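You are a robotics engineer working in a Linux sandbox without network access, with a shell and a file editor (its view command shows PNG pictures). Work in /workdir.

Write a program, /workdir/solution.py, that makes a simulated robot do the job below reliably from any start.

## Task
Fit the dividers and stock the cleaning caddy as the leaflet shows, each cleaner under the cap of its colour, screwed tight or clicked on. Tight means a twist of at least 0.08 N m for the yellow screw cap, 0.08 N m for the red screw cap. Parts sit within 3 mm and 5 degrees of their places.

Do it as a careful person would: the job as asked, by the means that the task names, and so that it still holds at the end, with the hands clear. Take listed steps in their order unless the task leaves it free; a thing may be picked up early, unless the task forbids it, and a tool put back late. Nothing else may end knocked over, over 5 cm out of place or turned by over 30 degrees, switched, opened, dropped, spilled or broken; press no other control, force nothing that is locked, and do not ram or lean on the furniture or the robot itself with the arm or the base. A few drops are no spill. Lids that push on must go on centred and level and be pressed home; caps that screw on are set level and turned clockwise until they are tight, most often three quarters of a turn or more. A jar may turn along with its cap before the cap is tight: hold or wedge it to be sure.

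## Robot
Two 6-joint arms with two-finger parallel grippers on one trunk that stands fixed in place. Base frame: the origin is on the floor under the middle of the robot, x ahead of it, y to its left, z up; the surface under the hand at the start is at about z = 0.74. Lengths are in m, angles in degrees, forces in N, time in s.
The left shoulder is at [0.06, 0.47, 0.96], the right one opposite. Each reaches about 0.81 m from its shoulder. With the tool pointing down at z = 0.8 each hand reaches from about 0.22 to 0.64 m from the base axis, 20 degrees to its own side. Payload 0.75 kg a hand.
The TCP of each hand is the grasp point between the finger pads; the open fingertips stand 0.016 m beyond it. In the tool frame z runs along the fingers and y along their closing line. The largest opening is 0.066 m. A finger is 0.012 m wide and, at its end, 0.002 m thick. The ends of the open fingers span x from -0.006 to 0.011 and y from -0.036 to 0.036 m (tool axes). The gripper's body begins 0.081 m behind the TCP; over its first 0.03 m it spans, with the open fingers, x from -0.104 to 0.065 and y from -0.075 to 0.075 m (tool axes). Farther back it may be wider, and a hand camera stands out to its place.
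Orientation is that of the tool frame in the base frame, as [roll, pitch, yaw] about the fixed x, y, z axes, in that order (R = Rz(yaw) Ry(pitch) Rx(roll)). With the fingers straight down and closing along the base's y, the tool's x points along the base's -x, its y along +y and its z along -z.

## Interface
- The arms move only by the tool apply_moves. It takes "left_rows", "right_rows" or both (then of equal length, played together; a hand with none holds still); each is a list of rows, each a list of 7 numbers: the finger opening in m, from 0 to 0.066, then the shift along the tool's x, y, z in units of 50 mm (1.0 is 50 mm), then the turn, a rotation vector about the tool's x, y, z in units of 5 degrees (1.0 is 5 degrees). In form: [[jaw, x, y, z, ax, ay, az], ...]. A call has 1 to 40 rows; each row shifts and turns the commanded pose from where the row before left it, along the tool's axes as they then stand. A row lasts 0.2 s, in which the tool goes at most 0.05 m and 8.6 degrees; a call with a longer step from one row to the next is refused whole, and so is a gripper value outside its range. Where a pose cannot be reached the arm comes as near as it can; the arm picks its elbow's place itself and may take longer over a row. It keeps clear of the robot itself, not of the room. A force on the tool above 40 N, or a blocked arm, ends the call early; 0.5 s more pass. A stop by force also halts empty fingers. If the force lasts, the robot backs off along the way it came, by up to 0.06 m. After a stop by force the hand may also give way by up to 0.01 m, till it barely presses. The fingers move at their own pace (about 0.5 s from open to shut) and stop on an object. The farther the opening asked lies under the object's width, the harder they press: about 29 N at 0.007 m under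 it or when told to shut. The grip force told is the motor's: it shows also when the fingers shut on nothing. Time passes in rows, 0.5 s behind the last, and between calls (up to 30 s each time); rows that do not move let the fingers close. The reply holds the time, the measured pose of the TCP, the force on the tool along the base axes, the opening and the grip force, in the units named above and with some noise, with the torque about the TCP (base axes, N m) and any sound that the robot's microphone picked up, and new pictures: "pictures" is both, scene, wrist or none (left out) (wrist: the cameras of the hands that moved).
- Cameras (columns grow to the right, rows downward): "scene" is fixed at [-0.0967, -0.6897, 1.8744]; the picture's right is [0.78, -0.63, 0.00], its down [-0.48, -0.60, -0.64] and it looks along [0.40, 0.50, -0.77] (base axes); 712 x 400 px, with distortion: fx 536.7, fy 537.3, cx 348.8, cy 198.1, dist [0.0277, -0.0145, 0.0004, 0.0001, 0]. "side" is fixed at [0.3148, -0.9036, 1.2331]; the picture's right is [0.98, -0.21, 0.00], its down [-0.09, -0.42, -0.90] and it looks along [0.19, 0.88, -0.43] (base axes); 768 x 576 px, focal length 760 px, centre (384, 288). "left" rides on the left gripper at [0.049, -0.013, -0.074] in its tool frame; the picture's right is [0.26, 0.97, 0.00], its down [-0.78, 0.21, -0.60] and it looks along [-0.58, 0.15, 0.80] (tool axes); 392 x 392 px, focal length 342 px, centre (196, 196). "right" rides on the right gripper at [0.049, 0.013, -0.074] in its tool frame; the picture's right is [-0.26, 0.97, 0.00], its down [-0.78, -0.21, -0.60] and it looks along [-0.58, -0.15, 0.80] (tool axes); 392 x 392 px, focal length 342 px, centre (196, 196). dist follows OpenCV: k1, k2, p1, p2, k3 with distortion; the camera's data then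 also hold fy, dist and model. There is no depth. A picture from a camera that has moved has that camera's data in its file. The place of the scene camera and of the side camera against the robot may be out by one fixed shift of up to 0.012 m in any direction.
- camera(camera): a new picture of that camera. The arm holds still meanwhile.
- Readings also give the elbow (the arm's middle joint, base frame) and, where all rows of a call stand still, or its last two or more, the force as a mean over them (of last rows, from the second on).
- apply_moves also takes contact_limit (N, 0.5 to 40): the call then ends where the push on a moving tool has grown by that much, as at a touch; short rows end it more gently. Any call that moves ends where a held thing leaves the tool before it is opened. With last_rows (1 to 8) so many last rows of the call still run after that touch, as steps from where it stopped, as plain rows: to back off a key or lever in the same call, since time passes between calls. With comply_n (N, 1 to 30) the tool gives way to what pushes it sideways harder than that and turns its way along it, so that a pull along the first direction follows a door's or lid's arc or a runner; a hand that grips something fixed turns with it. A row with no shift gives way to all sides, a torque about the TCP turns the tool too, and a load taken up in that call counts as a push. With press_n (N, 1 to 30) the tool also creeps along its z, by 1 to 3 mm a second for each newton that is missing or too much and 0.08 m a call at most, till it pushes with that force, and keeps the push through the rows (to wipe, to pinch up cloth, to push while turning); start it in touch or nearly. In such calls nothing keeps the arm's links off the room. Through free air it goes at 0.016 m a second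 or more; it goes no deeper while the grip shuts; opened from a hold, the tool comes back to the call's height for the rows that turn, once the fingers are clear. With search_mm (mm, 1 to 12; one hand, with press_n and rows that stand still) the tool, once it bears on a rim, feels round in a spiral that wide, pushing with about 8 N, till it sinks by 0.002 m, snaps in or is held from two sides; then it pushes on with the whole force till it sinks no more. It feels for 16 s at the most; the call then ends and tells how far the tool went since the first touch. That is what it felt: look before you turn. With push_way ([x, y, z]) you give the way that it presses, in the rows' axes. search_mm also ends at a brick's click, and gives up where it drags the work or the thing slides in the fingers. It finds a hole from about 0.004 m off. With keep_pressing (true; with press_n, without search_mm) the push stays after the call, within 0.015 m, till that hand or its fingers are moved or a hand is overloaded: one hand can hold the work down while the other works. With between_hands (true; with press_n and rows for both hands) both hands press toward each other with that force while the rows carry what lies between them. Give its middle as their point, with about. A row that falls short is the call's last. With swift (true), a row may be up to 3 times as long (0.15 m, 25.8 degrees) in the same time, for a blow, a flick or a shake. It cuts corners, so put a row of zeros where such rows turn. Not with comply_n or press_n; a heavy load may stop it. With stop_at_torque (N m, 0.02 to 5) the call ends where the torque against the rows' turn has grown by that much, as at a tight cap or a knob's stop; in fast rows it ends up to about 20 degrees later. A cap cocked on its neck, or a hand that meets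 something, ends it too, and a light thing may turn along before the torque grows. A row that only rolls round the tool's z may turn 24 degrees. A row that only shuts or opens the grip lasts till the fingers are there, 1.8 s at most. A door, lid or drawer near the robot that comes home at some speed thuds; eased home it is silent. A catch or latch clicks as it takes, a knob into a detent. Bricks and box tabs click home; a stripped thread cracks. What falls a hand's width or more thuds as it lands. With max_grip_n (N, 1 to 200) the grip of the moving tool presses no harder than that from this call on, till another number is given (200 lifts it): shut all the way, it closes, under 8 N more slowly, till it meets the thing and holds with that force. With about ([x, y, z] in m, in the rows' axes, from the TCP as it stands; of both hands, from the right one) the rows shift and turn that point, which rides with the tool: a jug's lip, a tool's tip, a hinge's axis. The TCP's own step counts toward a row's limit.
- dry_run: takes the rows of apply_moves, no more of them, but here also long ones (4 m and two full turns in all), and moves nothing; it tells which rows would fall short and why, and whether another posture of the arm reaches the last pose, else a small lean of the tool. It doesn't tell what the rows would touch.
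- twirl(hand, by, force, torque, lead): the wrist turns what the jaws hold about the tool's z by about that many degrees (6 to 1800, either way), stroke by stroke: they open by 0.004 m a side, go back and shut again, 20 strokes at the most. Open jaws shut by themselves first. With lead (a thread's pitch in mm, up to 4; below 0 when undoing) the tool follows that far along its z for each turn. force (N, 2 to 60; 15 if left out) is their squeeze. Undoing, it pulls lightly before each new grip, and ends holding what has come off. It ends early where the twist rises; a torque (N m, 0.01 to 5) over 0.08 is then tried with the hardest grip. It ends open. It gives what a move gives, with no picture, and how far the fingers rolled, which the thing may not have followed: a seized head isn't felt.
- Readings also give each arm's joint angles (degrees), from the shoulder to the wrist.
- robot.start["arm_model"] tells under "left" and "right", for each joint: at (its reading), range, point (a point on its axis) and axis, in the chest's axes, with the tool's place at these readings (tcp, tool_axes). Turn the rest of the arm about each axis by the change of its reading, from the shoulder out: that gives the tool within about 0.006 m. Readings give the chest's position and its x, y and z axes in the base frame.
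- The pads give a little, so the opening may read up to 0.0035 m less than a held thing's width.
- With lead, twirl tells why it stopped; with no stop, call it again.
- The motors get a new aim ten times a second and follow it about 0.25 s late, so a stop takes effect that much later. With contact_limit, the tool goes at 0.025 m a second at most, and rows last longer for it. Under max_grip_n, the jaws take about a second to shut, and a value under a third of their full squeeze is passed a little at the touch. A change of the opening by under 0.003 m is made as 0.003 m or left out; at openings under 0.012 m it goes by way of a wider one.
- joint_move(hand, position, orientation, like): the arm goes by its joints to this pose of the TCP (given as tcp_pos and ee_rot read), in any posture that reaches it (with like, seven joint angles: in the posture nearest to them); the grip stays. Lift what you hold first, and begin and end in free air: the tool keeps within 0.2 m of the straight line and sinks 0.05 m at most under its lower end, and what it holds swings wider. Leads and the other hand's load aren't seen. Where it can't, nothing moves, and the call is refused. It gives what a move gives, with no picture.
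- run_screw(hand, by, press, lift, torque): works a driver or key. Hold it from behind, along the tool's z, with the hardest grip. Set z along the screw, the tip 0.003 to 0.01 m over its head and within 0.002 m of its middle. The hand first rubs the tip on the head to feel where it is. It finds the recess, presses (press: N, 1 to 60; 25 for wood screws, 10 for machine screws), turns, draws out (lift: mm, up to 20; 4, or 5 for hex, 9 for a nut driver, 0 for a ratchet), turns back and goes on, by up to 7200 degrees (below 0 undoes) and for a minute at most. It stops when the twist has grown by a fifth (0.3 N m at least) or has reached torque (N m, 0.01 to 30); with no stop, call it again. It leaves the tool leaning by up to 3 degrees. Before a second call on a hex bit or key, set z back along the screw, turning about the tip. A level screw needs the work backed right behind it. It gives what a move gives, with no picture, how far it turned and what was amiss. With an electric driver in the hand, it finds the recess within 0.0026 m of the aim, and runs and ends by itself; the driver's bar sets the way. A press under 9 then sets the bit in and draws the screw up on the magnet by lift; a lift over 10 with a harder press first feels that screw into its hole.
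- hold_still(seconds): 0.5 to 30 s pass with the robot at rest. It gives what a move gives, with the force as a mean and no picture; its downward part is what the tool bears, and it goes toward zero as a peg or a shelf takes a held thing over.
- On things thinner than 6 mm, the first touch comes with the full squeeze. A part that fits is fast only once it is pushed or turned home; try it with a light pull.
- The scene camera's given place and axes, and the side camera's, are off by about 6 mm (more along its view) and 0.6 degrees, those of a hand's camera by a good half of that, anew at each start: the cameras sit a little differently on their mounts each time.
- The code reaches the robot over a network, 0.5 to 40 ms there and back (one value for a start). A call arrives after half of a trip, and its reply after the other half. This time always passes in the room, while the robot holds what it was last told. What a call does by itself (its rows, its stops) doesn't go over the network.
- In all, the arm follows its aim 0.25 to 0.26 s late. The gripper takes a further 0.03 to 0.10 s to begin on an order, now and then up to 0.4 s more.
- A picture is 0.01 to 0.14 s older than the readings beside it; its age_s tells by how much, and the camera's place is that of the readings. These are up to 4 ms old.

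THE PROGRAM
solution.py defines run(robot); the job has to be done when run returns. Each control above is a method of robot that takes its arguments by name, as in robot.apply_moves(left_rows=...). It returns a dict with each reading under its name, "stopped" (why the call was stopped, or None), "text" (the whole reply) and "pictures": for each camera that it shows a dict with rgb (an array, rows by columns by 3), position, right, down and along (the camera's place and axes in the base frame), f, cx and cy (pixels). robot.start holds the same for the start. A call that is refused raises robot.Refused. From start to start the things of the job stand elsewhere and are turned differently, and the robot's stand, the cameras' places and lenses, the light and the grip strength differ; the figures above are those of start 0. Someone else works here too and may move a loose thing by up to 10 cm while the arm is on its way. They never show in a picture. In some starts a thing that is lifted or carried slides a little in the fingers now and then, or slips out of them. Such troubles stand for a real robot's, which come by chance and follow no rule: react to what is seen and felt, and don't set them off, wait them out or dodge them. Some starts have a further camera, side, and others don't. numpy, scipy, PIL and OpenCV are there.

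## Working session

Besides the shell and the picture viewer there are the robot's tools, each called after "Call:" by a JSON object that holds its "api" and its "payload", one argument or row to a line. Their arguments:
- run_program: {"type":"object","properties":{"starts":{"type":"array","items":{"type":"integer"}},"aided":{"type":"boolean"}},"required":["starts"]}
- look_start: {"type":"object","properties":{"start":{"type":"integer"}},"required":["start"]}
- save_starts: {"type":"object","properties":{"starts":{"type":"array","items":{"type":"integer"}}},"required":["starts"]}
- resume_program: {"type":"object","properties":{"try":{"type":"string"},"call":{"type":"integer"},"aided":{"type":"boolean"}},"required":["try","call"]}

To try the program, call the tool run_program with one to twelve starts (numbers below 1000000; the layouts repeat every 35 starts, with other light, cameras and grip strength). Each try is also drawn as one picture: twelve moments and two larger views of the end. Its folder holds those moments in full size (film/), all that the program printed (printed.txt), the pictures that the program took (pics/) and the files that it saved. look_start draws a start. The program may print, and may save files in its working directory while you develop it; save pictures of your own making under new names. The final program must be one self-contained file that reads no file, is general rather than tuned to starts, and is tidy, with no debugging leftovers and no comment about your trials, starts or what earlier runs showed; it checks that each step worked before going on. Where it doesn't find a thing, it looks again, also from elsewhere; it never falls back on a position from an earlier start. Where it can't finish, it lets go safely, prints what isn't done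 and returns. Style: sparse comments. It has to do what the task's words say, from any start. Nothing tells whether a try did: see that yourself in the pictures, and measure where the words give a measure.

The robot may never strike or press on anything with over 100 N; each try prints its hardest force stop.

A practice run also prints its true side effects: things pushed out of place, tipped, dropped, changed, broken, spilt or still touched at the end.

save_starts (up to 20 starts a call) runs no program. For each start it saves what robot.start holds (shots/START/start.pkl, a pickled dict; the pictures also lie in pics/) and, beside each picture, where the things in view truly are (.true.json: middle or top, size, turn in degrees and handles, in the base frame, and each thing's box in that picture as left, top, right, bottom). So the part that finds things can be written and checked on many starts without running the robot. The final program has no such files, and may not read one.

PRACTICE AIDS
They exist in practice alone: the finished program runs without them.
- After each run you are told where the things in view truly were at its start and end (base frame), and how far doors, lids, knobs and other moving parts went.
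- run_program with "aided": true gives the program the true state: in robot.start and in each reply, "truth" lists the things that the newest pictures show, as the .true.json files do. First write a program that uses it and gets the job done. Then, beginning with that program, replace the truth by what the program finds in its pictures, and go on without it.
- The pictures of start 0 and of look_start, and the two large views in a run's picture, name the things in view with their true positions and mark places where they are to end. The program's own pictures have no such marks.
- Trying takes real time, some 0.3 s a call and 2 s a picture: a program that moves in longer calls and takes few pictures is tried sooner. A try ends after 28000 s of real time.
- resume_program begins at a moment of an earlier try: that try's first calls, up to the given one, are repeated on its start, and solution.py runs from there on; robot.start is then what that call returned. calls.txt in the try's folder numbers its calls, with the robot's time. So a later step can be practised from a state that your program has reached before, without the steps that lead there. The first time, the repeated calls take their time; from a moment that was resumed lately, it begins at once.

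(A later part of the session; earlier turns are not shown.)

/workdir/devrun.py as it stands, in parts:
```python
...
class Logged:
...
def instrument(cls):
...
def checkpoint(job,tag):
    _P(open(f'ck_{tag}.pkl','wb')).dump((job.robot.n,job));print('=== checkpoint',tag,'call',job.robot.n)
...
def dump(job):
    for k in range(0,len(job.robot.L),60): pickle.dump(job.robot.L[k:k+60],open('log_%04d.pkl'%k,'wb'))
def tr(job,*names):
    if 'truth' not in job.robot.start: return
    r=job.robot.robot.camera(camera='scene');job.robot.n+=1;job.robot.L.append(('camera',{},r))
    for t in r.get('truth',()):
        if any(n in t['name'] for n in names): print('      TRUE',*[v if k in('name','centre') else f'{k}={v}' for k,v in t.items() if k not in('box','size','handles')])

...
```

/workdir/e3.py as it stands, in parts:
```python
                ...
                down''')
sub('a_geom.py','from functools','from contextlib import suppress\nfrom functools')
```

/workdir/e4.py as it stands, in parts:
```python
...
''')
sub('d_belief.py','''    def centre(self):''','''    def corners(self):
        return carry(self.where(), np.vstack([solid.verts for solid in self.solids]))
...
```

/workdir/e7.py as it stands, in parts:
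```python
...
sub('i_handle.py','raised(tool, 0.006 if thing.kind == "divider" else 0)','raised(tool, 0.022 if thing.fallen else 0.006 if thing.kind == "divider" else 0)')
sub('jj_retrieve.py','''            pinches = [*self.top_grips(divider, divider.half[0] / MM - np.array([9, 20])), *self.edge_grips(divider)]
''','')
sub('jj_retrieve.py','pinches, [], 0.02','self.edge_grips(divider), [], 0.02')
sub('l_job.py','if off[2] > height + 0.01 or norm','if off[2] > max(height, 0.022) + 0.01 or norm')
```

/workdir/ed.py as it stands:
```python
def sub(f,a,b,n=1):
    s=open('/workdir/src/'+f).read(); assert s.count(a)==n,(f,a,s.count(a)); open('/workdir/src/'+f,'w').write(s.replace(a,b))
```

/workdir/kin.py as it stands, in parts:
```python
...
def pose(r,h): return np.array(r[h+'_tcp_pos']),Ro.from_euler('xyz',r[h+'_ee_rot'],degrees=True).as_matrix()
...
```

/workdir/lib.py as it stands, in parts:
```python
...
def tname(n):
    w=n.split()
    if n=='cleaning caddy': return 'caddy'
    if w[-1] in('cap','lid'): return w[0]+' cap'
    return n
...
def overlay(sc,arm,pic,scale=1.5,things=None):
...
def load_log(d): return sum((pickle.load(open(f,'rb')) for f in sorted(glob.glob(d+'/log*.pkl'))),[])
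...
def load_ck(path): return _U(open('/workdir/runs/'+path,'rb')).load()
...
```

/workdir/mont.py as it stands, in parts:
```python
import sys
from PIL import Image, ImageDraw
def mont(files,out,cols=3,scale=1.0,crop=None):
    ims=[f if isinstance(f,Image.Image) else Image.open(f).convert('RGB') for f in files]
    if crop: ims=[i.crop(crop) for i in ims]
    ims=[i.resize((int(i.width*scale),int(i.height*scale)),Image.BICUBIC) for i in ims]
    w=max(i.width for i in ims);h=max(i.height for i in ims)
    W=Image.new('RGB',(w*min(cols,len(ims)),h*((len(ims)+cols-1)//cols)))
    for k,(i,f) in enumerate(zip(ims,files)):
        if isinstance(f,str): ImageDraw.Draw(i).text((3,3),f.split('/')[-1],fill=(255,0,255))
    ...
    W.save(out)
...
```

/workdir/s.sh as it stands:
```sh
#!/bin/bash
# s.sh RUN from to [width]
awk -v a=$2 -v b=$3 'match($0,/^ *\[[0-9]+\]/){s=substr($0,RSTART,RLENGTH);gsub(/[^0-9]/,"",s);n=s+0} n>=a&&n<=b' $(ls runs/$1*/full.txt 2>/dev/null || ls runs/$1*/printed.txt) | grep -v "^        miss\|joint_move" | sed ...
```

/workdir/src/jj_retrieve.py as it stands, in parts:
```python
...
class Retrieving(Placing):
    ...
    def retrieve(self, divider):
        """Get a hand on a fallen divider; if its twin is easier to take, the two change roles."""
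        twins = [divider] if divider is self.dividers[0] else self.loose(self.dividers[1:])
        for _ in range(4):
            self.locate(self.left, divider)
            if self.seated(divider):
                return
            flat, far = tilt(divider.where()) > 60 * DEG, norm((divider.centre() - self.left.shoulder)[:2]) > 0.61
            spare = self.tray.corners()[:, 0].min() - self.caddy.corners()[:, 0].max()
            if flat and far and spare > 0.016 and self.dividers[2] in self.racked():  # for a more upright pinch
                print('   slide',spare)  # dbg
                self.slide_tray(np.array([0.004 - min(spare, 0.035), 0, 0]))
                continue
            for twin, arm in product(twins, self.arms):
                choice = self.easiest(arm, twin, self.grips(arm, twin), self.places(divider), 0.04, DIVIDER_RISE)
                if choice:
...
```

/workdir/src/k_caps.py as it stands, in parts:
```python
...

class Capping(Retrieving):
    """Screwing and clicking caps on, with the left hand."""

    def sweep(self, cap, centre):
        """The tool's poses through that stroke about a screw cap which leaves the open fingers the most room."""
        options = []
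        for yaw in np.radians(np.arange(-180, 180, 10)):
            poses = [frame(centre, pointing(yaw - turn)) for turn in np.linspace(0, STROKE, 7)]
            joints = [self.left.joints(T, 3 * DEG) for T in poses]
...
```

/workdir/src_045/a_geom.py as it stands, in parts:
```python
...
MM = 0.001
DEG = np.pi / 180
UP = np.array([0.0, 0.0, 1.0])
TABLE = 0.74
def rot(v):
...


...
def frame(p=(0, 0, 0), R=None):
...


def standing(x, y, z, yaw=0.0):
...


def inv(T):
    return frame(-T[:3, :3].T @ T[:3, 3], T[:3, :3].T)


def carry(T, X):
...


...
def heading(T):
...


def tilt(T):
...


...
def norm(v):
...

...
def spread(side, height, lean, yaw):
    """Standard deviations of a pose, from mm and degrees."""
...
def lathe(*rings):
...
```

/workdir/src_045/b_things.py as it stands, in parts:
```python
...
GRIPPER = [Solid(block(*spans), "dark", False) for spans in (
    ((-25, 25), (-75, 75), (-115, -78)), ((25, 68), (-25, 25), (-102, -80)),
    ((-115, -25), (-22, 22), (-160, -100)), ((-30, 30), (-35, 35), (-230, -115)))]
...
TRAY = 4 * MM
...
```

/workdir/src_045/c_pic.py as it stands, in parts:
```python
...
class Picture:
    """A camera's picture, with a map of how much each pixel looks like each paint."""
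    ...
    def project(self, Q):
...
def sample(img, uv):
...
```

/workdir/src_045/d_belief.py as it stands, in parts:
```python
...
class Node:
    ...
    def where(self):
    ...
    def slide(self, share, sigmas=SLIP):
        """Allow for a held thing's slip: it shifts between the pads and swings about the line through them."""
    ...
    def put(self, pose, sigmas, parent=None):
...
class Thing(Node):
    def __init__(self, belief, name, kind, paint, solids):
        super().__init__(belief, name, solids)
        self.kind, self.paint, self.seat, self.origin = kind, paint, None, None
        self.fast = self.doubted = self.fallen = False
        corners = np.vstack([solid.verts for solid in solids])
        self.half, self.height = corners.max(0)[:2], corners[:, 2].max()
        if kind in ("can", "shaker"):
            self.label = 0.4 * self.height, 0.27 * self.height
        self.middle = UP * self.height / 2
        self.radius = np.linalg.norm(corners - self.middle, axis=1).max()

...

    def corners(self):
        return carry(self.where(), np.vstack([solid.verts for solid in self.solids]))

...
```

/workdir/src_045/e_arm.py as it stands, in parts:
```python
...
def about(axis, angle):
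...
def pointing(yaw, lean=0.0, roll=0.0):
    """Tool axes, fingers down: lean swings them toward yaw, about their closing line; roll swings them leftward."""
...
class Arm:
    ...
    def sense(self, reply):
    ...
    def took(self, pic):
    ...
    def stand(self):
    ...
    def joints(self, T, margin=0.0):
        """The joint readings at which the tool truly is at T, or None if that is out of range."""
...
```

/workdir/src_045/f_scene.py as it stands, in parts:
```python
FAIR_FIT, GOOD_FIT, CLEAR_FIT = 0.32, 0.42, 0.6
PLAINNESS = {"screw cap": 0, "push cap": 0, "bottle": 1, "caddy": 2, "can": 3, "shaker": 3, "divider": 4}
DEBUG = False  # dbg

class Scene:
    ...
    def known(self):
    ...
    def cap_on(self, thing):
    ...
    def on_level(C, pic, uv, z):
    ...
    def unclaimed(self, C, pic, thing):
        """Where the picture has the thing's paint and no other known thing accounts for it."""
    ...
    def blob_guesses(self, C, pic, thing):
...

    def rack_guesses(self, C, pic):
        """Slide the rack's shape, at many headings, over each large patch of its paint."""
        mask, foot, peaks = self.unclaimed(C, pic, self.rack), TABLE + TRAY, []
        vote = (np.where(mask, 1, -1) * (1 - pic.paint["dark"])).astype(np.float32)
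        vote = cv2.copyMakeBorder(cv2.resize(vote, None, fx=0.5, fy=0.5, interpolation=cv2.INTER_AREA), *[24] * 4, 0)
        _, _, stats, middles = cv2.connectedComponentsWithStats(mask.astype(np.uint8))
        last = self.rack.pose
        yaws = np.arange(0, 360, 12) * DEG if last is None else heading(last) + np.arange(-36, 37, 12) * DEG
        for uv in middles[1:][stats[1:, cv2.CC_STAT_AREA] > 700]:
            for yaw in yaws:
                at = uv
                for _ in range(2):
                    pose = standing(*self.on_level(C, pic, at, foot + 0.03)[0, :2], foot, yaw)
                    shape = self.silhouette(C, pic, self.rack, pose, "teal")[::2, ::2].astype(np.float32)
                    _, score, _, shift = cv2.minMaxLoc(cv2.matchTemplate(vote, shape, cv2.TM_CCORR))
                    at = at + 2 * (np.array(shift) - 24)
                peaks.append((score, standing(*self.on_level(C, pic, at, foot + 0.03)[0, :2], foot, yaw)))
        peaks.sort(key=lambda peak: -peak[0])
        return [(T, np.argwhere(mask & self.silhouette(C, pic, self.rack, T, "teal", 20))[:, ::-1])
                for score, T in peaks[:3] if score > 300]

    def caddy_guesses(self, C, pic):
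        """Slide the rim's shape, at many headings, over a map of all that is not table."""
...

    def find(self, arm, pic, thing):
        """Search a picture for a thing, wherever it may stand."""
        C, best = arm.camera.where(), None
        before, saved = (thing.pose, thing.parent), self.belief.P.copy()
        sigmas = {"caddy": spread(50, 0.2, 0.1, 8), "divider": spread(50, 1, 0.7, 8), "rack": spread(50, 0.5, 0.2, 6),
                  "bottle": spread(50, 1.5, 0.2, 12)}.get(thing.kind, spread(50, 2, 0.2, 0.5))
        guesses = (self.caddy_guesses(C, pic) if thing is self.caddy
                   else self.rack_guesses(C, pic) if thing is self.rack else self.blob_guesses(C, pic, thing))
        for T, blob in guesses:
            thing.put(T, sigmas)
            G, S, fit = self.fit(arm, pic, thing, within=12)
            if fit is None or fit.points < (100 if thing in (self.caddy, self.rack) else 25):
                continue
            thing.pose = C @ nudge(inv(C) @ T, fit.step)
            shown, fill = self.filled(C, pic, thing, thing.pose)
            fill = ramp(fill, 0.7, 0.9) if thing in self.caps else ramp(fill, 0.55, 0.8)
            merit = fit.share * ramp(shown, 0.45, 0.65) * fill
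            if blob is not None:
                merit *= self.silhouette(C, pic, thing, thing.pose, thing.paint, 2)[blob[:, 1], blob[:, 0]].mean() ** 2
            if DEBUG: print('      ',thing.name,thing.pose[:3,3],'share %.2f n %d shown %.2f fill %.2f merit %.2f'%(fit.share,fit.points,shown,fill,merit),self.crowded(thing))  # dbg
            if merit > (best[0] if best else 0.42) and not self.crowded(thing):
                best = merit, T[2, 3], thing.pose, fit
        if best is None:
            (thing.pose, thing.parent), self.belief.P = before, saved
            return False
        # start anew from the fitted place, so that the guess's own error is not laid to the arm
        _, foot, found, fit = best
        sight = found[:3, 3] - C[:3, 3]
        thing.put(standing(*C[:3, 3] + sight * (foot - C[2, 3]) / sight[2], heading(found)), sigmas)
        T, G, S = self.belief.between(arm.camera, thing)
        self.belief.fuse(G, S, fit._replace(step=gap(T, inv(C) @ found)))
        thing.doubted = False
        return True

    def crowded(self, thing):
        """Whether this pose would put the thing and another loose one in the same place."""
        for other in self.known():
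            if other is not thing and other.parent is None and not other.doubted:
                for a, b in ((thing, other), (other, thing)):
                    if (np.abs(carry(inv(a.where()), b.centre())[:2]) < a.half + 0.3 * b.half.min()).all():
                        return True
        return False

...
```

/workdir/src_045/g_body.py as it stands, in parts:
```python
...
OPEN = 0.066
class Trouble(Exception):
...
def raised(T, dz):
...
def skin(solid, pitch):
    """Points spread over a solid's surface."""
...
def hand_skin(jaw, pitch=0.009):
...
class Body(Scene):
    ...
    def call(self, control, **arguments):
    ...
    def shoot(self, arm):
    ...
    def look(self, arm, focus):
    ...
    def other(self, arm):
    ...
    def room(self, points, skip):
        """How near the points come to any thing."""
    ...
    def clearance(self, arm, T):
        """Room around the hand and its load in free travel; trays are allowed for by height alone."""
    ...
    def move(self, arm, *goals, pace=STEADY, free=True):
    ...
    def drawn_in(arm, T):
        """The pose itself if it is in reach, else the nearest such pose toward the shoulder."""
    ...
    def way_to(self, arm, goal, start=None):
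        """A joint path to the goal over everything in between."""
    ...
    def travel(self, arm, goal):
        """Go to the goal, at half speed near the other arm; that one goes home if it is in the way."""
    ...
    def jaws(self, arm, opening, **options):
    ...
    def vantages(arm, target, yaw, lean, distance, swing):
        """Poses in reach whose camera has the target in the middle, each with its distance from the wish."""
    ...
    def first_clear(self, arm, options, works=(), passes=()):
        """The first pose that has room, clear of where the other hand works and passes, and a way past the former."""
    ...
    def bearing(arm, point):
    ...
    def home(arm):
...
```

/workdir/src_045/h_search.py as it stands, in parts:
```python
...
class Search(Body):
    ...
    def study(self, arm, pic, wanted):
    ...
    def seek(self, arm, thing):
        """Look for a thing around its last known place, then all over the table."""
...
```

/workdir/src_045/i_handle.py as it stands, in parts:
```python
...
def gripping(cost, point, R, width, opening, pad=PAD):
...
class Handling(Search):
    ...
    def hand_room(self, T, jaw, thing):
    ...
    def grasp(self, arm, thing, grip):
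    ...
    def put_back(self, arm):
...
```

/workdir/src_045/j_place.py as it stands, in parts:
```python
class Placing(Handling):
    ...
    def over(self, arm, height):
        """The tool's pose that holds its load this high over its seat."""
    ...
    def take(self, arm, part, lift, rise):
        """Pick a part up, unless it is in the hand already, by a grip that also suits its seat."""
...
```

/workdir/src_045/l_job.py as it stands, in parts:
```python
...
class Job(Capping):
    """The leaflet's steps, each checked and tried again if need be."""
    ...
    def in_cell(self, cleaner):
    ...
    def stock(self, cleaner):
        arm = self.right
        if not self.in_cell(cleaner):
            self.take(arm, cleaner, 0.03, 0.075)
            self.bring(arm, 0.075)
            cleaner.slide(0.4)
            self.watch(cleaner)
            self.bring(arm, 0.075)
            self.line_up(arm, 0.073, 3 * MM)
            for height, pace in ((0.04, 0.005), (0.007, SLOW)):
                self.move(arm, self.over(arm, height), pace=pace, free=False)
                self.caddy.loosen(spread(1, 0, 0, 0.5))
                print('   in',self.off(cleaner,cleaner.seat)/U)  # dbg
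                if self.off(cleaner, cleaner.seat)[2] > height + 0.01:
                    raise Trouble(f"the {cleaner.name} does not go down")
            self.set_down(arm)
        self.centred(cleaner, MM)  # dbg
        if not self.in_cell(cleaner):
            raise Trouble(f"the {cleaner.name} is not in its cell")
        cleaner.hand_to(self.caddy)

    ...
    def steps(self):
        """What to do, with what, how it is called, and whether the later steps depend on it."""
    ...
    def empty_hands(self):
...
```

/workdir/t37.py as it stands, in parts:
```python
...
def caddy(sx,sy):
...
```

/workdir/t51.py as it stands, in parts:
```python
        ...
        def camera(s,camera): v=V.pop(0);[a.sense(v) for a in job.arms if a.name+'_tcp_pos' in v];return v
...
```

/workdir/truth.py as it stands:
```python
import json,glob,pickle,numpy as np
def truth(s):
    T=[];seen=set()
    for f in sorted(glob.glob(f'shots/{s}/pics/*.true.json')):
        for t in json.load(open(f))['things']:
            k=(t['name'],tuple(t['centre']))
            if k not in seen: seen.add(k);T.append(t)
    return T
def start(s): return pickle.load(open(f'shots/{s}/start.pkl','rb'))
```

```bash
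cd /workdir && grep "DROP" runs/046_*/full.txt | grep -vE ", [0-4]\) call" | sed 's#runs/046_start##;s#/full.txt:##'; ls runs/046_*/ck*; python3 - <<'E'
import truth as TR
for s in (0,6,27):
    T=TR.truth(s)
    print(s)
    for t in (T.values() if isinstance(T,dict) else T):
        if 'cap' not in t['name'] and 'lid' not in t['name'] and 'divider' not in t['name']: print('  ',t['name'],t['centre'],t.get('size'),t.get('yaw'))
E
```

```text
4013DROP yellow bottle 6 ([0.376, -0.446, 0.773], 102) call 185
4014DROP purple shaker 7 ([0.559, -0.349, 0.771], 90) call 596
4014DROP red bottle 4 ([0.386, -0.267, 0.773], 102) call 956
4014DROP blue cap 7 ([0.518, -0.006, 0.765], 90) call 1333
4015DROP blue can 6 ([0.505, -0.137, 0.765], 90) call 321
4015DROP orange can 6 ([0.606, -0.278, 0.776], 83) call 496
4015DROP purple shaker 3 ([0.666, -0.402, 0.771], 90) call 802
4015DROP yellow cap 7 ([0.509, 0.15, 0.753], 180) call 1262
4016DROP purple shaker 7 ([0.548, -0.339, 0.771], 90) call 691
4016DROP red bottle 2 ([0.389, -0.389, 0.773], 101) call 1021
runs/046_start4013/ck_328.pkl
runs/046_start4014/ck_1177.pkl
runs/046_start4014/ck_1498.pkl
runs/046_start4014/ck_889.pkl
runs/046_start4015/ck_1134.pkl
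runs/046_start4015/ck_1450.pkl
runs/046_start4015/ck_447.pkl
runs/046_start4015/ck_690.pkl
runs/046_start4016/ck_1139.pkl
runs/046_start4016/ck_999.pkl
0
   cleaning caddy [0.539, -0.099, 0.771] [0.234, 0.139, 0.062] 0.0
   yellow bottle [0.492, -0.455, 0.8] [0.054, 0.054, 0.112] -90.0
   blue can [0.492, -0.295, 0.807] [0.05, 0.05, 0.126] -90.0
   orange can [0.588, -0.375, 0.807] [0.05, 0.05, 0.126] -90.0
   green shaker [0.588, -0.455, 0.792] [0.054, 0.054, 0.096] -90.0
   purple shaker [0.588, -0.295, 0.792] [0.054, 0.054, 0.096] -90.0
   red bottle [0.492, -0.375, 0.8] [0.054, 0.054, 0.112] -90.0
6
   cleaning caddy [0.505, -0.151, 0.771] [0.234, 0.139, 0.062] -94.0
   yellow bottle [0.48, -0.504, 0.8] [0.054, 0.054, 0.112] -89.0
   blue can [0.477, -0.344, 0.807] [0.05, 0.05, 0.126] -89.0
   orange can [0.574, -0.422, 0.807] [0.05, 0.05, 0.126] -89.0
   green shaker [0.576, -0.502, 0.792] [0.054, 0.054, 0.096] -89.0
   purple shaker [0.573, -0.342, 0.792] [0.054, 0.054, 0.096] -89.0
   red bottle [0.478, -0.424, 0.8] [0.054, 0.054, 0.112] -89.0
27
   cleaning caddy [0.504, -0.113, 0.771] [0.234, 0.139, 0.062] 165.0
   yellow bottle [0.535, -0.449, 0.8] [0.054, 0.054, 0.112] -92.0
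   blue can [0.539, -0.289, 0.807] [0.05, 0.05, 0.126] -92.0
   orange can [0.633, -0.371, 0.807] [0.05, 0.05, 0.126] -92.0
   green shaker [0.631, -0.451, 0.792] [0.054, 0.054, 0.096] -92.0
   purple shaker [0.635, -0.291, 0.792] [0.054, 0.054, 0.096] -92.0
   red bottle [0.537, -0.369, 0.8] [0.054, 0.054, 0.112] -92.0
```

View /workdir/start0/pics/000_side.png

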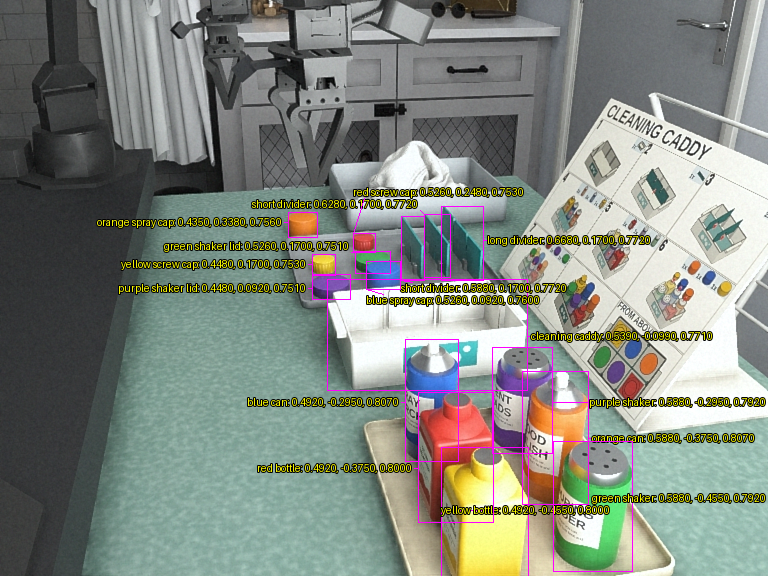

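```bash
cd /workdir && cat ov.py at.py; for x in 4013:185 4014:596 4014:956 4015:321 4015:496 4015:802 4016:691 4016:1021; do r=${x%:*}; c=${x#*:}; echo $x $(ls runs/046_start$r/ov | sed 's/.jpg//' | awk -v c=$c '$0+0>c && $0+0<c+22' | sort -n | tr '\n' ' '); done; ./s.sh 046_start4013 185 205 150
```

```text
import sys,glob
from mont import mont
d=glob.glob('runs/'+sys.argv[1]+'*')[0];cols=int(sys.argv[2]);sc=float(sys.argv[3])
fs=[]
for a in sys.argv[4:]:
    if '-' in a:
        lo,hi=map(int,a.split('-'));fs+=[f for f in sorted(glob.glob(d+'/ov/*.jpg')) if lo<=int(f.split('/')[-1][:3])<=hi]
    else: fs+=glob.glob(f'{d}/ov/{int(a):03d}*.jpg')
mont(fs,'v/m.png',cols,sc)
# python3 at.py RUN SRCDIR calls... : pickles the job's state just before each of these calls -> v/at_RUN_N.pkl
import glob,sys,pickle,io,contextlib
for _f in sorted(glob.glob(sys.argv[2]+'/*.py')): exec(compile(open(_f).read(),_f,'exec'))
exec(open('devrun.py').read());SAVE=False
_l=open('lib.py').read();exec(_l[_l.index('class Replay'):_l.index('def truth_of')])
if os.environ.get("X"): exec(open(os.environ["X"]).read())
d=glob.glob('runs/'+sys.argv[1]+'*')[0];L=load_log(d);want=list(map(int,sys.argv[3:]))
class R2(Replay):
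    def __getattr__(s,name):
        if s.n+1 in want: _P(open(f'v/at_{sys.argv[1]}_{s.n+1}.pkl','wb')).dump(job)
        if s.n+1>=max(want): sys.exit()
        return Replay.__getattr__(s,name)
job=Job(Logged(R2(L)))
with contextlib.redirect_stdout(io.StringIO()): job.work()
4013:185 196r 198r 200r 202r 204r 206r
4014:596 607r 609r 611r 613r 615r 617r
4014:956 968r 970r 972r 974r 976r
4015:321 332r 334r 336r 338r 340r 342r
4015:496 508r 510r 512r 514r 516r
4015:802 813r 815r 817r 819r 821r 823r
4016:691 702r 704r 706r
4016:1021 1032r 1034r 1036r 1038r 1040r 1042r
[187] 248s 1 l [0.2034, 0.2275, 0.903] w0.066 g0.0 F[-0.3, -0.1, 2.1] 
[188] 249s 3 l [0.2042, 0.226, 0.9368] w0.066 g0.0 F[0.8, -1.3, -2.6] 
[190] 250s 1 l [0.2043, 0.2259, 0.9373] w0.066 g0.0 F[0.1, -0.6, 0.2] 
[191] 252s 1 r [0.4657, -0.4006, 1.0019] w0.0109 g0.1 F[3.4, -0.1, 0.4] 
[192] 253s 3 r [0.462, -0.3998, 1.0503] w0.0109 g0.1 F[0.6, 0.1, -2.3] 
[194] 255s 1 r [0.4619, -0.3994, 1.0513] w0.066 g0.1 F[-2.6, 0.6, -0.9] 
[195] 258s 12 r [0.1952, -0.06, 1.0278] w0.066 g0.1 F[-2.4, -4.0, -2.2] 
 [196] right sees purple_cap:0.97 blue_cap:1.00 yellow_cap:0.90 orange_cap:0.97 green_cap:0.96 red_cap:1.00 caddy:0.54 short_divi:0.98 long_divid:0.92
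[197] 261s 12 r [0.3204, -0.3792, 1.0266] w0.066 g0.1 F[3.5, 0.7, 1.5] 
 [198] right sees red_bottle:0.84 blue_can:0.65 orange_can:0.84 green_shak:0.90 purple_sha:0.94 yellow_bot:0.12
[199] 264s 6 r [0.338, -0.473, 1.0289] w0.066 g0.0 F[0.4, 0.6, 0.8] 
 [200] right sees red_bottle:0.88 blue_can:0.67 green_shak:0.91 orange_can:0.81 purple_sha:0.90 yellow_bot:0.05
[201] 266s 10 r [0.3739, -0.2906, 1.0231] w0.066 g0.1 F[-3.1, -1.3, -0.9] 
 [202] right sees red_bottle:0.86 blue_can:0.97 purple_sha:0.93 orange_can:0.83 green_shak:0.94
[203] 268s 6 r [0.4037, -0.3598, 1.0254] w0.066 g0.1 F[-3.6, -0.7, -0.4] 
 [204] right sees red_bottle:0.97 blue_can:1.00 orange_can:0.80 purple_sha:0.90 green_shak:0.91 yellow_bot:0.15
[205] 270s 5 r [0.4313, -0.4207, 1.0249] w0.066 g0.1 F[-4.3, -1.1, -1.2] 
```

```bash
cd /workdir && python3 - <<'E'
from mont import mont
fs=[f'runs/046_start{r}/ov/{c}r.jpg' for r,c in ((4013,198),(4014,609),(4014,970),(4015,334),(4015,510),(4015,815),(4016,704),(4016,1034))]
mont(fs,'v/m.png',4,0.75)
E
```

```text
(no output)
```

View /workdir/v/m.png

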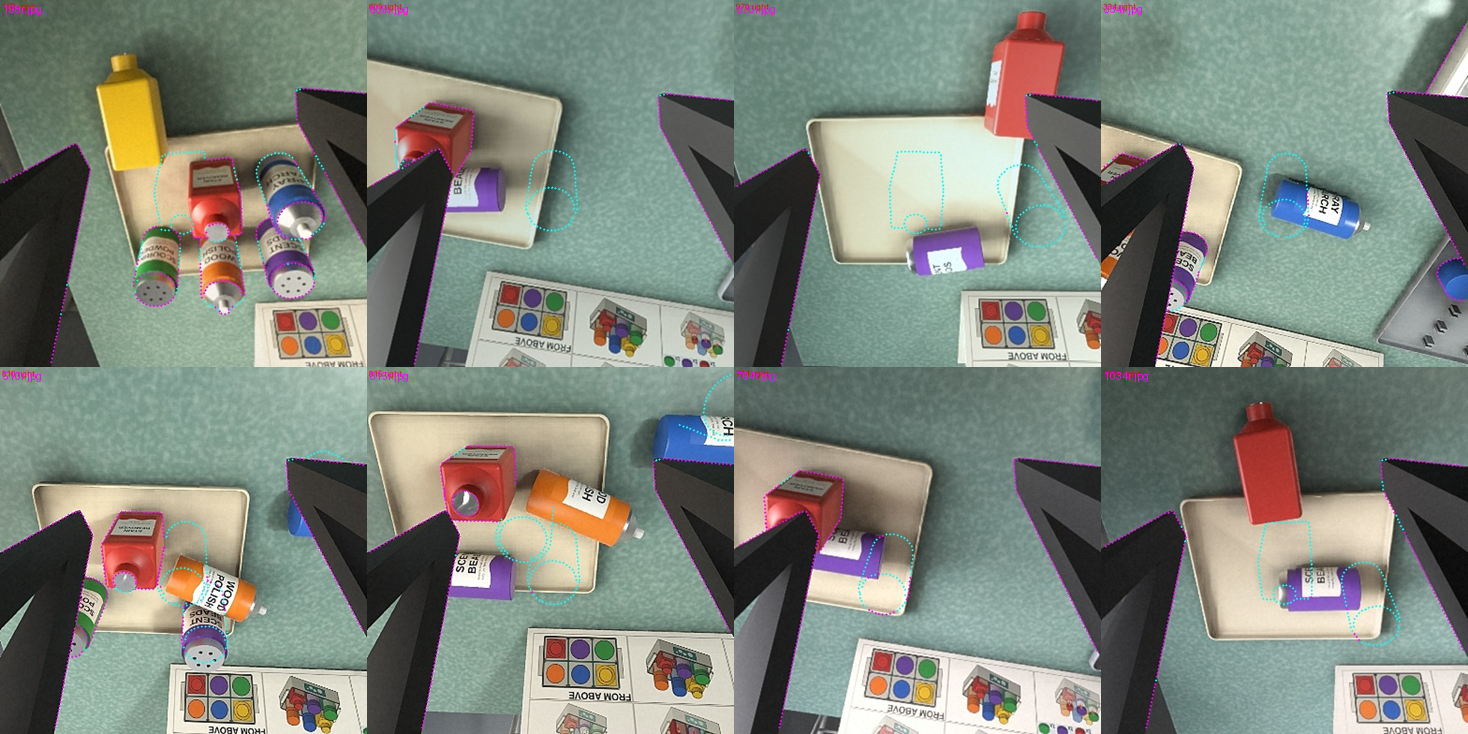

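```bash
cd /workdir && cat ed.py build.py && python3 - <<'E'
from ed import sub
sub('a_geom.py','''def inv(T):''','''def lying(x, y, z, yaw):
    return frame((x, y, z), rot(UP * yaw) @ rot((0, np.pi / 2, 0)))


def inv(T):''')
sub('f_scene.py','''    def rack_guesses(self, C, pic):''','''    def lying_guesses(self, C, pic, cleaner):
        """Lay a cleaner, either way round, along each patch of its paint, which its label may cut in two."""
        mask = cv2.morphologyEx(np.uint8(self.unclaimed(C, pic, cleaner)), cv2.MORPH_OPEN, np.ones((5, 5)))
        count, labels = cv2.connectedComponents(cv2.dilate(mask, np.ones((75, 75))))
        level, guesses = TABLE + TRAY + cleaner.half[0], []
        for k in range(1, count):
            blob = np.argwhere(labels * mask == k)[:, ::-1]
            centre, sides, angle = cv2.minAreaRect(np.float32(self.on_level(C, pic, blob, level)[:, :2]))
            yaw = (angle + 90 * (sides[1] > sides[0])) * DEG
            if 0.7 < max(sides) / cleaner.painted < 1.8 and 0.15 < centre[0] < 0.75:
                guesses += [(lying(*centre, level, yaw + turn) @ frame(-UP * cleaner.painted / 2), blob)
                            for turn in (0, np.pi)]
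        return guesses

    def rack_guesses(self, C, pic):''')
sub('f_scene.py','''    def find(self, arm, pic, thing):
        """Search a picture for a thing, wherever it may stand."""
        C, best = arm.camera.where(), None
        before, saved = (thing.pose, thing.parent), self.belief.P.copy()
        sigmas = {"caddy": spread(50, 0.2, 0.1, 8), "divider": spread(50, 1, 0.7, 8), "rack": spread(50, 0.5, 0.2, 6),
                  "bottle": spread(50, 1.5, 0.2, 12)}.get(thing.kind, spread(50, 2, 0.2, 0.5))
        guesses = (self.caddy_guesses(C, pic) if thing is self.caddy
                   else self.rack_guesses(C, pic) if thing is self.rack else self.blob_guesses(C, pic, thing))
        for T, blob in guesses:
            thing.put(T, sigmas)
''','''    def find(self, arm, pic, thing):
        """Search a picture for a thing, wherever it may stand; a cleaner that has got lost may also lie."""
        C, best = arm.camera.where(), None
        before, saved = (thing.pose, thing.parent), self.belief.P.copy()
        guesses = (self.caddy_guesses(C, pic) if thing is self.caddy
                   else self.rack_guesses(C, pic) if thing is self.rack else self.blob_guesses(C, pic, thing))
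        if thing in self.cleaners and self.caddy.origin is not None:
            guesses += self.lying_guesses(C, pic, thing)
        for T, blob in guesses:
            sigmas = spread(50, *LEEWAY.get("lying" if tilt(T) > 1 else thing.kind, (2, 0.2, 0.5)))
            thing.put(T, sigmas)
''')
sub('f_scene.py','''DEBUG = False''','''# how far a guess may be off in height, lean and heading
LEEWAY = {"caddy": (0.2, 0.1, 8), "divider": (1, 0.7, 8), "rack": (0.5, 0.2, 6), "bottle": (1.5, 0.2, 12),
          "lying": (5, 6, 8)}
DEBUG = False''')
sub('f_scene.py','''                best = merit, T[2, 3], thing.pose, fit''','''                best = merit, T, sigmas, thing.pose, fit''')
sub('f_scene.py','''        _, foot, found, fit = best
        sight = found[:3, 3] - C[:3, 3]
        thing.put(standing(*C[:3, 3] + sight * (foot - C[2, 3]) / sight[2], heading(found)), sigmas)
''','''        _, guess, sigmas, found, fit = best
        sight, turn = found[:3, 3] - C[:3, 3], about(2, heading(found @ inv(guess)))
        thing.put(frame(C[:3, 3] + sight * (guess - C)[2, 3] / sight[2], turn @ guess[:3, :3]), sigmas)
''')
sub('f_scene.py','''            if other is not thing and other.parent is None and not other.doubted:
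                for a, b in ((thing, other), (other, thing)):
                    if (np.abs''','''            if other is not thing and other.parent is None and not other.doubted:
                for a, b in ((thing, other), (other, thing)):
                    if a in self.cleaners and a.lies():
                        continue
                    if (np.abs''')
sub('d_belief.py','''        if kind in ("can", "shaker"):''','''        self.painted = max(solid.verts[:, 2].max() for solid in solids if solid.paint == paint)
        if kind in ("can", "shaker"):''')
sub('d_belief.py','''    def corners(self):''','''    def lies(self):
        return self.parent is None and tilt(self.pose) > 60 * DEG

    def corners(self):''')
sub('jj_retrieve.py','''flat, far = tilt(divider.where()) > 60 * DEG, norm(''','''flat, far = divider.lies(), norm(''')
E
cat > t59.py <<'E'
exec(open('lib.py').read())
import copy,re
CASES=[(4013,328,185,'yellow'),(4014,889,596,'purple'),(4014,1177,956,'red'),(4015,447,321,'blue'),(4015,690,496,'orange'),(4015,1134,802,'purple'),(4016,999,691,'purple'),(4016,1139,1021,'red')]
def fix(job):
    for t in job.things+[job.rack,job.tray]: t.painted=max(s.verts[:,2].max() for s in t.solids if s.paint==t.paint) if t.solids else 0
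ims=[];logs={}
for i,(r,ck,c,col) in enumerate(CASES):
    if len(sys.argv)>1 and str(i) not in sys.argv[1:]: continue
    DEBUG=len(sys.argv)>1
    if r not in logs: logs={r:load_log(f'runs/046_start{r}')}
    L=logs[r];out=[]
    calls=[n for n in range(c+8,ck) if L[n][0]=='camera' and L[n][1].get('camera')=='right'][1:9]
    for n in calls:
        _,job=load_ck(f'046_start{r}/ck_{ck}.pkl');fix(job);arm=job.right;cl=[t for t in job.cleaners if t.paint==col][0]
        m=max(k for k in range(n) if L[k][0]=='apply_moves')
        for a in job.arms: a.sense(L[m][2])
        pic=Picture(L[n][2]['pictures']['right'],arm.gains);arm.took(pic);cl.pose=standing(.5,-.8,TABLE)
        t0=time.time();sh=job.study(arm,pic,[cl]).get(cl,0)
        t=[t for t in L[n][2].get('truth',()) if t['name']==cl.name]
        if sh>GOOD_FIT and t: out.append('%s t%.0f/%d az%.0f'%(((cl.centre()-t[0]['centre'])/MM).round().astype(int),np.arccos(cl.pose[2,2])/DEG,t[0]['tilt'],np.arctan2(cl.pose[1,2],cl.pose[0,2])/DEG))
        else: out.append('FALSE' if sh>GOOD_FIT else '-' if t else 'out')
        if DEBUG: print(n,out[-1]);ims.append(overlay(job,arm,pic,1))
    print(i,r,col,' | '.join(out))
if ims: mont(ims,'v/m.png',4,1)
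E
python3 t59.py
```

```text
def sub(f,a,b,n=1):
    s=open('/workdir/src/'+f).read(); assert s.count(a)==n,(f,a,s.count(a)); open('/workdir/src/'+f,'w').write(s.replace(a,b))
import glob,sys
def source(debug=True):
    s='\n\n'.join(open(f).read().rstrip()+'\n' for f in sorted(glob.glob('/workdir/src/*.py')))
    return s if debug else '\n'.join(l for l in s.split('\n') if not l.endswith('# dbg'))
if __name__=='__main__':
    s=source(len(sys.argv)>1)
    for extra in sys.argv[1:]: s+='\n\n'+open(extra).read()
    open('/workdir/solution.py','w').write(s);compile(s,'solution.py','exec');print(len(s.split('\n')),'lines')
0 4013 yellow [ 5 -2 -4] t92/102 az-177 | [ 4 -1 -4] t98/102 az-177 | [ 4 -3 -3] t100/102 az-177 | [ 2 -3 -4] t93/102 az-178 | - | - | - | -
1 4014 purple [-3  9  0] t90/90 az103 | [-4 10  3] t90/90 az103 | [-1 10 -1] t91/90 az102 | - | [-1  1  1] t90/90 az-77 | [ 0 28 -7] t98/90 az-178 | - | -
2 4014 red [ 1  3 -5] t99/102 az175 | [ 36  18 -20] t108/102 az80 | [-1  2 -2] t98/102 az174 | [ 12  10 -12] t98/102 az175 | - | [ 1  2 -5] t100/102 az174 | - | -
3 4015 blue [11  3  1] t87/90 az91 | [13  5 -1] t92/90 az88 | [15  3 -5] t89/90 az90 | - | [12  4  1] t92/90 az88 | [13  3  0] t90/90 az89 | [13  3 -2] t92/90 az88 | -
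4 4015 orange [14  4 -4] t84/83 az70 | [13  7 -3] t86/83 az70 | [  9 -20 -10] t94/83 az-111 | [14  5 -4] t82/83 az72 | [14  7 -4] t86/83 az69 | [  5 -16  -5] t95/83 az-110 | - | [13  5 -2] t81/83 az72
5 4015 purple - | - | [15 18  1] t91/90 az88 | - | - | - | - | -
6 4016 purple [11 10 -1] t90/90 az91 | - | - | [9 0 2] t90/90 az-89 | [10  0  0] t91/90 az-89 | [11  9 -1] t93/90 az89 | [9 9 2] t90/90 az91 | [ 8 -2  3] t88/90 az-90
7 4016 red [11 -2 -5] t99/101 az-173 | [11 -1 -6] t100/101 az-172 | [11 -3 -4] t100/101 az-173 | [11 -1 -4] t99/101 az-173 | [10 -2 -4] t99/101 az-172 | - | - | -
```

```bash
cd /workdir && cat > src/jk_right.py <<'E'
FREE_SPOTS = list(product((0.33, 0.29, 0.37), (-0.27, -0.35, -0.43)))


class Righting(Retrieving):
    """Standing a cleaner up that has fallen over."""

    def tell_ends(self, arm, cleaner):
        """Look at one end of a lying cleaner: it is the foot if it is painted, and the top if it is metal."""
        centre, axis, options = cleaner.centre(), cleaner.pose[:3, 2], []
        screens = [(thing.solids, thing.where()) for thing in self.known() if thing is not cleaner]
        for cost, T in self.vantages(arm, centre, self.bearing(arm, centre), 0, 0.3, 120):
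            lens = carry(T, arm.camera.pose[:3, 3])
            facing = axis @ (lens - centre) / norm(lens - centre)
            end = centre + np.sign(facing) * axis * cleaner.height / 2
            options.append((0.002 * cost - min(abs(facing), 0.7) * self.sight(lens, end[None], screens), T))
        self.travel(arm, self.first_clear(arm, sorted(options, key=lambda option: option[0])))
        pic = self.shoot(arm)
        if self.study(arm, pic, [cleaner]).get(cleaner, 0) < GOOD_FIT or not cleaner.lies():
            raise Trouble(f"the {cleaner.name} does not lie as it seemed to")
        T = inv(arm.camera.where()) @ cleaner.pose
        top_is_near = carry(T, cleaner.middle) @ T[:3, 2] < 0
        ring = pic.project(carry(T, lathe((0.01, top_is_near * cleaner.painted))))
        print('   ends',top_is_near,sample(pic.paint[cleaner.paint], ring[None]).mean(),cleaner.centre()/MM,cleaner.pose[:3,2]); tr(self,cleaner.name)  # dbg
        if cleaner.kind != "bottle" and top_is_near == (sample(pic.paint[cleaner.paint], ring[None]).mean() > 0.5):
            cleaner.pose = cleaner.pose @ frame(UP * cleaner.painted, about(0, np.pi))

    @staticmethod
    def cross_grips(cleaner):
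        """Ways to take a lying cleaner; the more the fingers lean toward its foot, the less they will once it stands."""
        R = cleaner.pose[:3, :3]
        for height, lean, roll, turn in product((60, 74), range(-30, 46, 5), (0, 6, -6, 12, -12), (0, np.pi)):
            axes = pointing(np.arctan2(-R[1, 2], -R[0, 2]), lean * DEG, roll * DEG) @ about(2, turn)
            yield gripping(height - lean + 3 * abs(roll), UP * height * MM, R.T @ axes, 2 * cleaner.half[0], OPEN)

    def righting(self, arm, cleaner):
        """A grip and a free place to stand the cleaner on; failing that, to lay it on for a better grip."""
        body = np.vstack([solid.verts for solid in GRIPPER])

        def suits(tool, spare):
            return (all(arm.joints(raised(tool, dz), 3 * DEG) is not None for dz in (0, 0.025))
                    and min(self.hand_room(tool, OPEN, cleaner), carry(tool, body)[:, 2].min() - TABLE - 0.015) > spare)

        places = [(k, standing(*spot, TABLE, yaw * DEG)) for k, spot in enumerate(FREE_SPOTS) for yaw in range(0, 360, 30)]
        places += [(200 + k, lying(*spot, TABLE + cleaner.half[0], yaw * DEG) @ frame(-cleaner.middle))
                   for k, spot in enumerate(FREE_SPOTS) for yaw in (90, -90)]
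        outline = np.vstack([skin(solid, 0.015) for solid in cleaner.solids])
        places = [(cost, place) for cost, place in places if self.room(carry(place, outline), [cleaner]) > 0.035]
        options = [(grip.cost + cost, grip, place) for grip in self.cross_grips(cleaner)
                   if suits(cleaner.pose @ grip.tool, 2 * MM) for cost, place in places]
        for _, grip, place in sorted(options, key=lambda option: option[0]):
            if suits(place @ grip.tool, 0.015):
                return grip, place
        raise Trouble(f"no grip on the {cleaner.name} is in reach")

    def stand_up(self, arm, cleaner):
        self.tell_ends(arm, cleaner)
        grip, place = self.righting(arm, cleaner)
        print('   righting',grip.cost,grip.point/MM,tilt(cleaner.pose@grip.tool)/DEG,tilt(place@grip.tool)/DEG,place[:3,3],tilt(place)/DEG,arm.joints(cleaner.pose@grip.tool)/DEG,arm.joints(place@grip.tool)/DEG)  # dbg
        self.grasp(arm, cleaner, grip)
        cleaner.origin, cleaner.seat = place, None
        self.move(arm, self.drawn_in(arm, raised(arm.where(), 0.05)), pace=0.015)
        cleaner.slide(1)
        self.look(arm, [cleaner])
        self.put_back(arm)
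        self.seek(arm, cleaner)
E
python3 - <<'E'
from ed import sub
sub('k_caps.py','class Capping(Retrieving)','class Capping(Righting)')
sub('f_scene.py','thing in self.cleaners and self.caddy.origin is not None','thing in self.cleaners and thing.pose is not None')
E
cat > t60.py <<'E'
exec(open('lib.py').read())
_,job=load_ck('046_start4013/ck_328.pkl')
for t in job.things+[job.rack,job.tray]: t.painted=max(s.verts[:,2].max() for s in t.solids if s.paint==t.paint) if t.solids else 0
arm=job.right;cl=job.cleaners[1]
for o in job.cleaners:
    if o is not cl: o.pose=None
for x,y in ((.3,-.3),(.38,-.45),(.39,-.27),(.45,-.15),(.5,-.14),(.5,-.4),(.56,-.35),(.61,-.28),(.66,-.4),(.7,-.3)):
    out=[];t0=time.time()
    for az in range(0,360,45):
        cl.pose=lying(x,y,TABLE+.028,az*DEG)@frame(-cl.middle)
        try:
            g,p=job.righting(arm,cl);out.append('%2.0f>%2.0f%s'%(tilt(cl.pose@g.tool)/DEG,tilt(p@g.tool)/DEG,'L' if tilt(p)>1 else 'AB'[int(g.tool[2,0]>0)]))
        except Trouble: out.append('  --  ')
    print(x,y,' '.join(out),'%.1fs'%((time.time()-t0)/8))
E
python3 t60.py
```

```text
0.3 -0.3 45>45A 45>45A 45>45B 41>50B 25>25L 10>10L 45>45B 45>45B 1.6s
0.38 -0.45 45>45A 45>45B 45>45B 45>45B 32>60A 45>45A 45>45B 45>45B 0.3s
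0.39 -0.27 45>45B 45>45A 45>45B 45>45B 45>45B 40>50A 45>45B 45>45B 0.3s
0.45 -0.15 25>65A 20>70A 30>60A 40>50B 45>45B 45>45B 45>45B 45>45B 0.3s
0.5 -0.14 19>75A 10>10L 28>65A 45>45B 45>45B 30>60A 45>45B 35>55A 1.0s
0.5 -0.4 40>50A 45>45B 45>45B 45>45B 45>45B 45>45B 45>45B 45>45B 0.3s
0.56 -0.35 15>75A 26>65A 45>45B 45>45B 45>45B 45>45B 45>45B 30>60A 0.3s
0.61 -0.28  0> 0L  0> 0L 28>65A 45>45B 45>45B 45>45B 45>45B 19>75A 1.3s
0.66 -0.4  5> 5L  5> 5L 28>65A 45>45B 30>60A 45>45B 31>60A  5> 5L 0.9s
0.7 -0.3 25>25L 25>25L   --   37>55A 45>45B 45>45B   --   32>32L 0.2s
```

```bash
cd /workdir && python3 - <<'E'
from ed import sub
s=open('src/jk_right.py').read()
s=s[:s.index('    def stand_up(')]+'''    def stand_up(self, arm, cleaner):
        """Set a cleaner on its foot if it lies, or if it is still in the grip that took it from there."""
        for _ in range(4):
            if cleaner.lies():
                self.tell_ends(arm, cleaner)
                grip, place = self.righting(arm, cleaner)
                print('   righting',grip.cost,grip.point/MM,tilt(cleaner.pose@grip.tool)/DEG,tilt(place@grip.tool)/DEG,place[:3,3],tilt(place)/DEG,arm.joints(cleaner.pose@grip.tool)/DEG,arm.joints(place@grip.tool)/DEG)  # dbg
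                self.grasp(arm, cleaner, grip)
                cleaner.origin, cleaner.seat = place, None
                self.move(arm, self.drawn_in(arm, raised(arm.where(), 0.05)), pace=0.015)
            elif arm.held is None or cleaner.seat is not None:
                return
            cleaner.slide(1)
            self.look(arm, [cleaner])
            self.put_back(arm)
            tr(self,cleaner.name)  # dbg
            self.seek(arm, cleaner)
        raise Trouble(f"the {cleaner.name} does not stay upright")
'''
open('src/jk_right.py','w').write(s)
sub('l_job.py','''        arm = self.right
        if not self.in_cell(cleaner):
            self.take(arm, cleaner, 0.03''','''        arm = self.right
        self.stand_up(arm, cleaner)
        if not self.in_cell(cleaner):
            self.take(arm, cleaner, 0.03''')
E
cat > x10.py <<'E'
# the dev program tips each cleaner and opens the fingers early in the carry, so that it falls over
_out=sys.stdout
def say(*a): print(*a);print(*a,file=_out)
_follow,_attempt,_release=Job.follow,Job.attempt,Job.release
PLAN={};DROPS=2
def truth(s):
    T={}
    for c in('scene','right'):
        r=s.robot.robot.camera(camera=c);s.robot.n+=1;s.robot.L.append(('camera',{},{}))
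        for t in r.get('truth',()): T[(t['name'],tuple(t['centre']))]=t
    return list(T.values())
def follow(s,paths,free=True):
    for arm in paths:
        d=arm.held
        if d and PLAN.get(d) and d.seat is not None and len(paths[arm])>6 and norm((d.where()-d.origin)[:3,3])<0.06 and not s.cap_on(d):
            PLAN[d]-=1
            for k in range(3000):
                p=np.r_[s.rng.uniform(.36,.62),s.rng.uniform(-.46,-.14),TABLE+d.height/2+s.rng.uniform(.03,.045)];a=s.rng.uniform(0,2*np.pi)
                P=frame(p,rot(np.array([np.cos(a),np.sin(a),0])*38*DEG)@about(2,s.rng.uniform(0,7)))@frame(-d.middle);T=P@inv(d.pose)
                if arm.joints(T,5*DEG) is not None and s.clearance(arm,T)>.004 and s.room(carry(T,hand_skin(OPEN)),[d])>.02: break
            _follow(s,{arm:s.way_to(arm,T)});s.jaws(arm,OPEN);s.call('hold_still',seconds=1.5);arm.held=None
            s.move(arm,s.drawn_in(arm,raised(arm.where(),.06)));s.jaws(arm,0);arm.held=d
            t=[t for t in truth(s) if d.name.startswith(tname(t['name']))]
            say('DROP',d.paint,*[(t['centre'],t['tilt']) for t in t],s.robot.n)
            raise Trouble('TEST drop')
    _follow(s,paths,free)
def attempt(s,step,thing):
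    checkpoint(s,'%03d'%s.robot.n);ok=_attempt(s,step,thing)
    (print if ok else say)('===',step.__name__,thing.name,ok,'call',s.robot.n)
    return ok
def release(s,arm,parent):
    if arm.held in s.cleaners and parent is None: print('   RELEASE est',arm.held.centre()/MM,tilt(arm.held.where())/DEG);tr(s,arm.held.name)
    return _release(s,arm,parent)
Job.follow,Job.attempt,Job.release=follow,attempt,release
def run(robot):
    sys.stdout=open('full.txt','w');instrument(Job);job=Job(Logged(robot));job.rng=rng=np.random.default_rng(int(abs(robot.start['left_tcp_pos'][0])*1e4))
    for d in job.cleaners: PLAN[d]=DROPS
    try:
        for step,thing,_,_ in job.steps():
            if thing in job.caps: break
            if thing in job.dividers: continue
            if not job.attempt(step,thing): job.empty_hands()
        for arm in job.arms: job.travel(arm,job.home(arm))
    finally:
        dump(job);sys.stdout.close();sys.stdout=_out
        import collections
        print(dict(collections.Counter(l.strip()[9:70] for l in open('full.txt') if l.startswith('trouble'))))
E
python3 build.py devrun.py x10.py; df -h /workdir | tail -1
```

```text
2694 lines
/dev/vda        252G   12G   70G  15% /
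```

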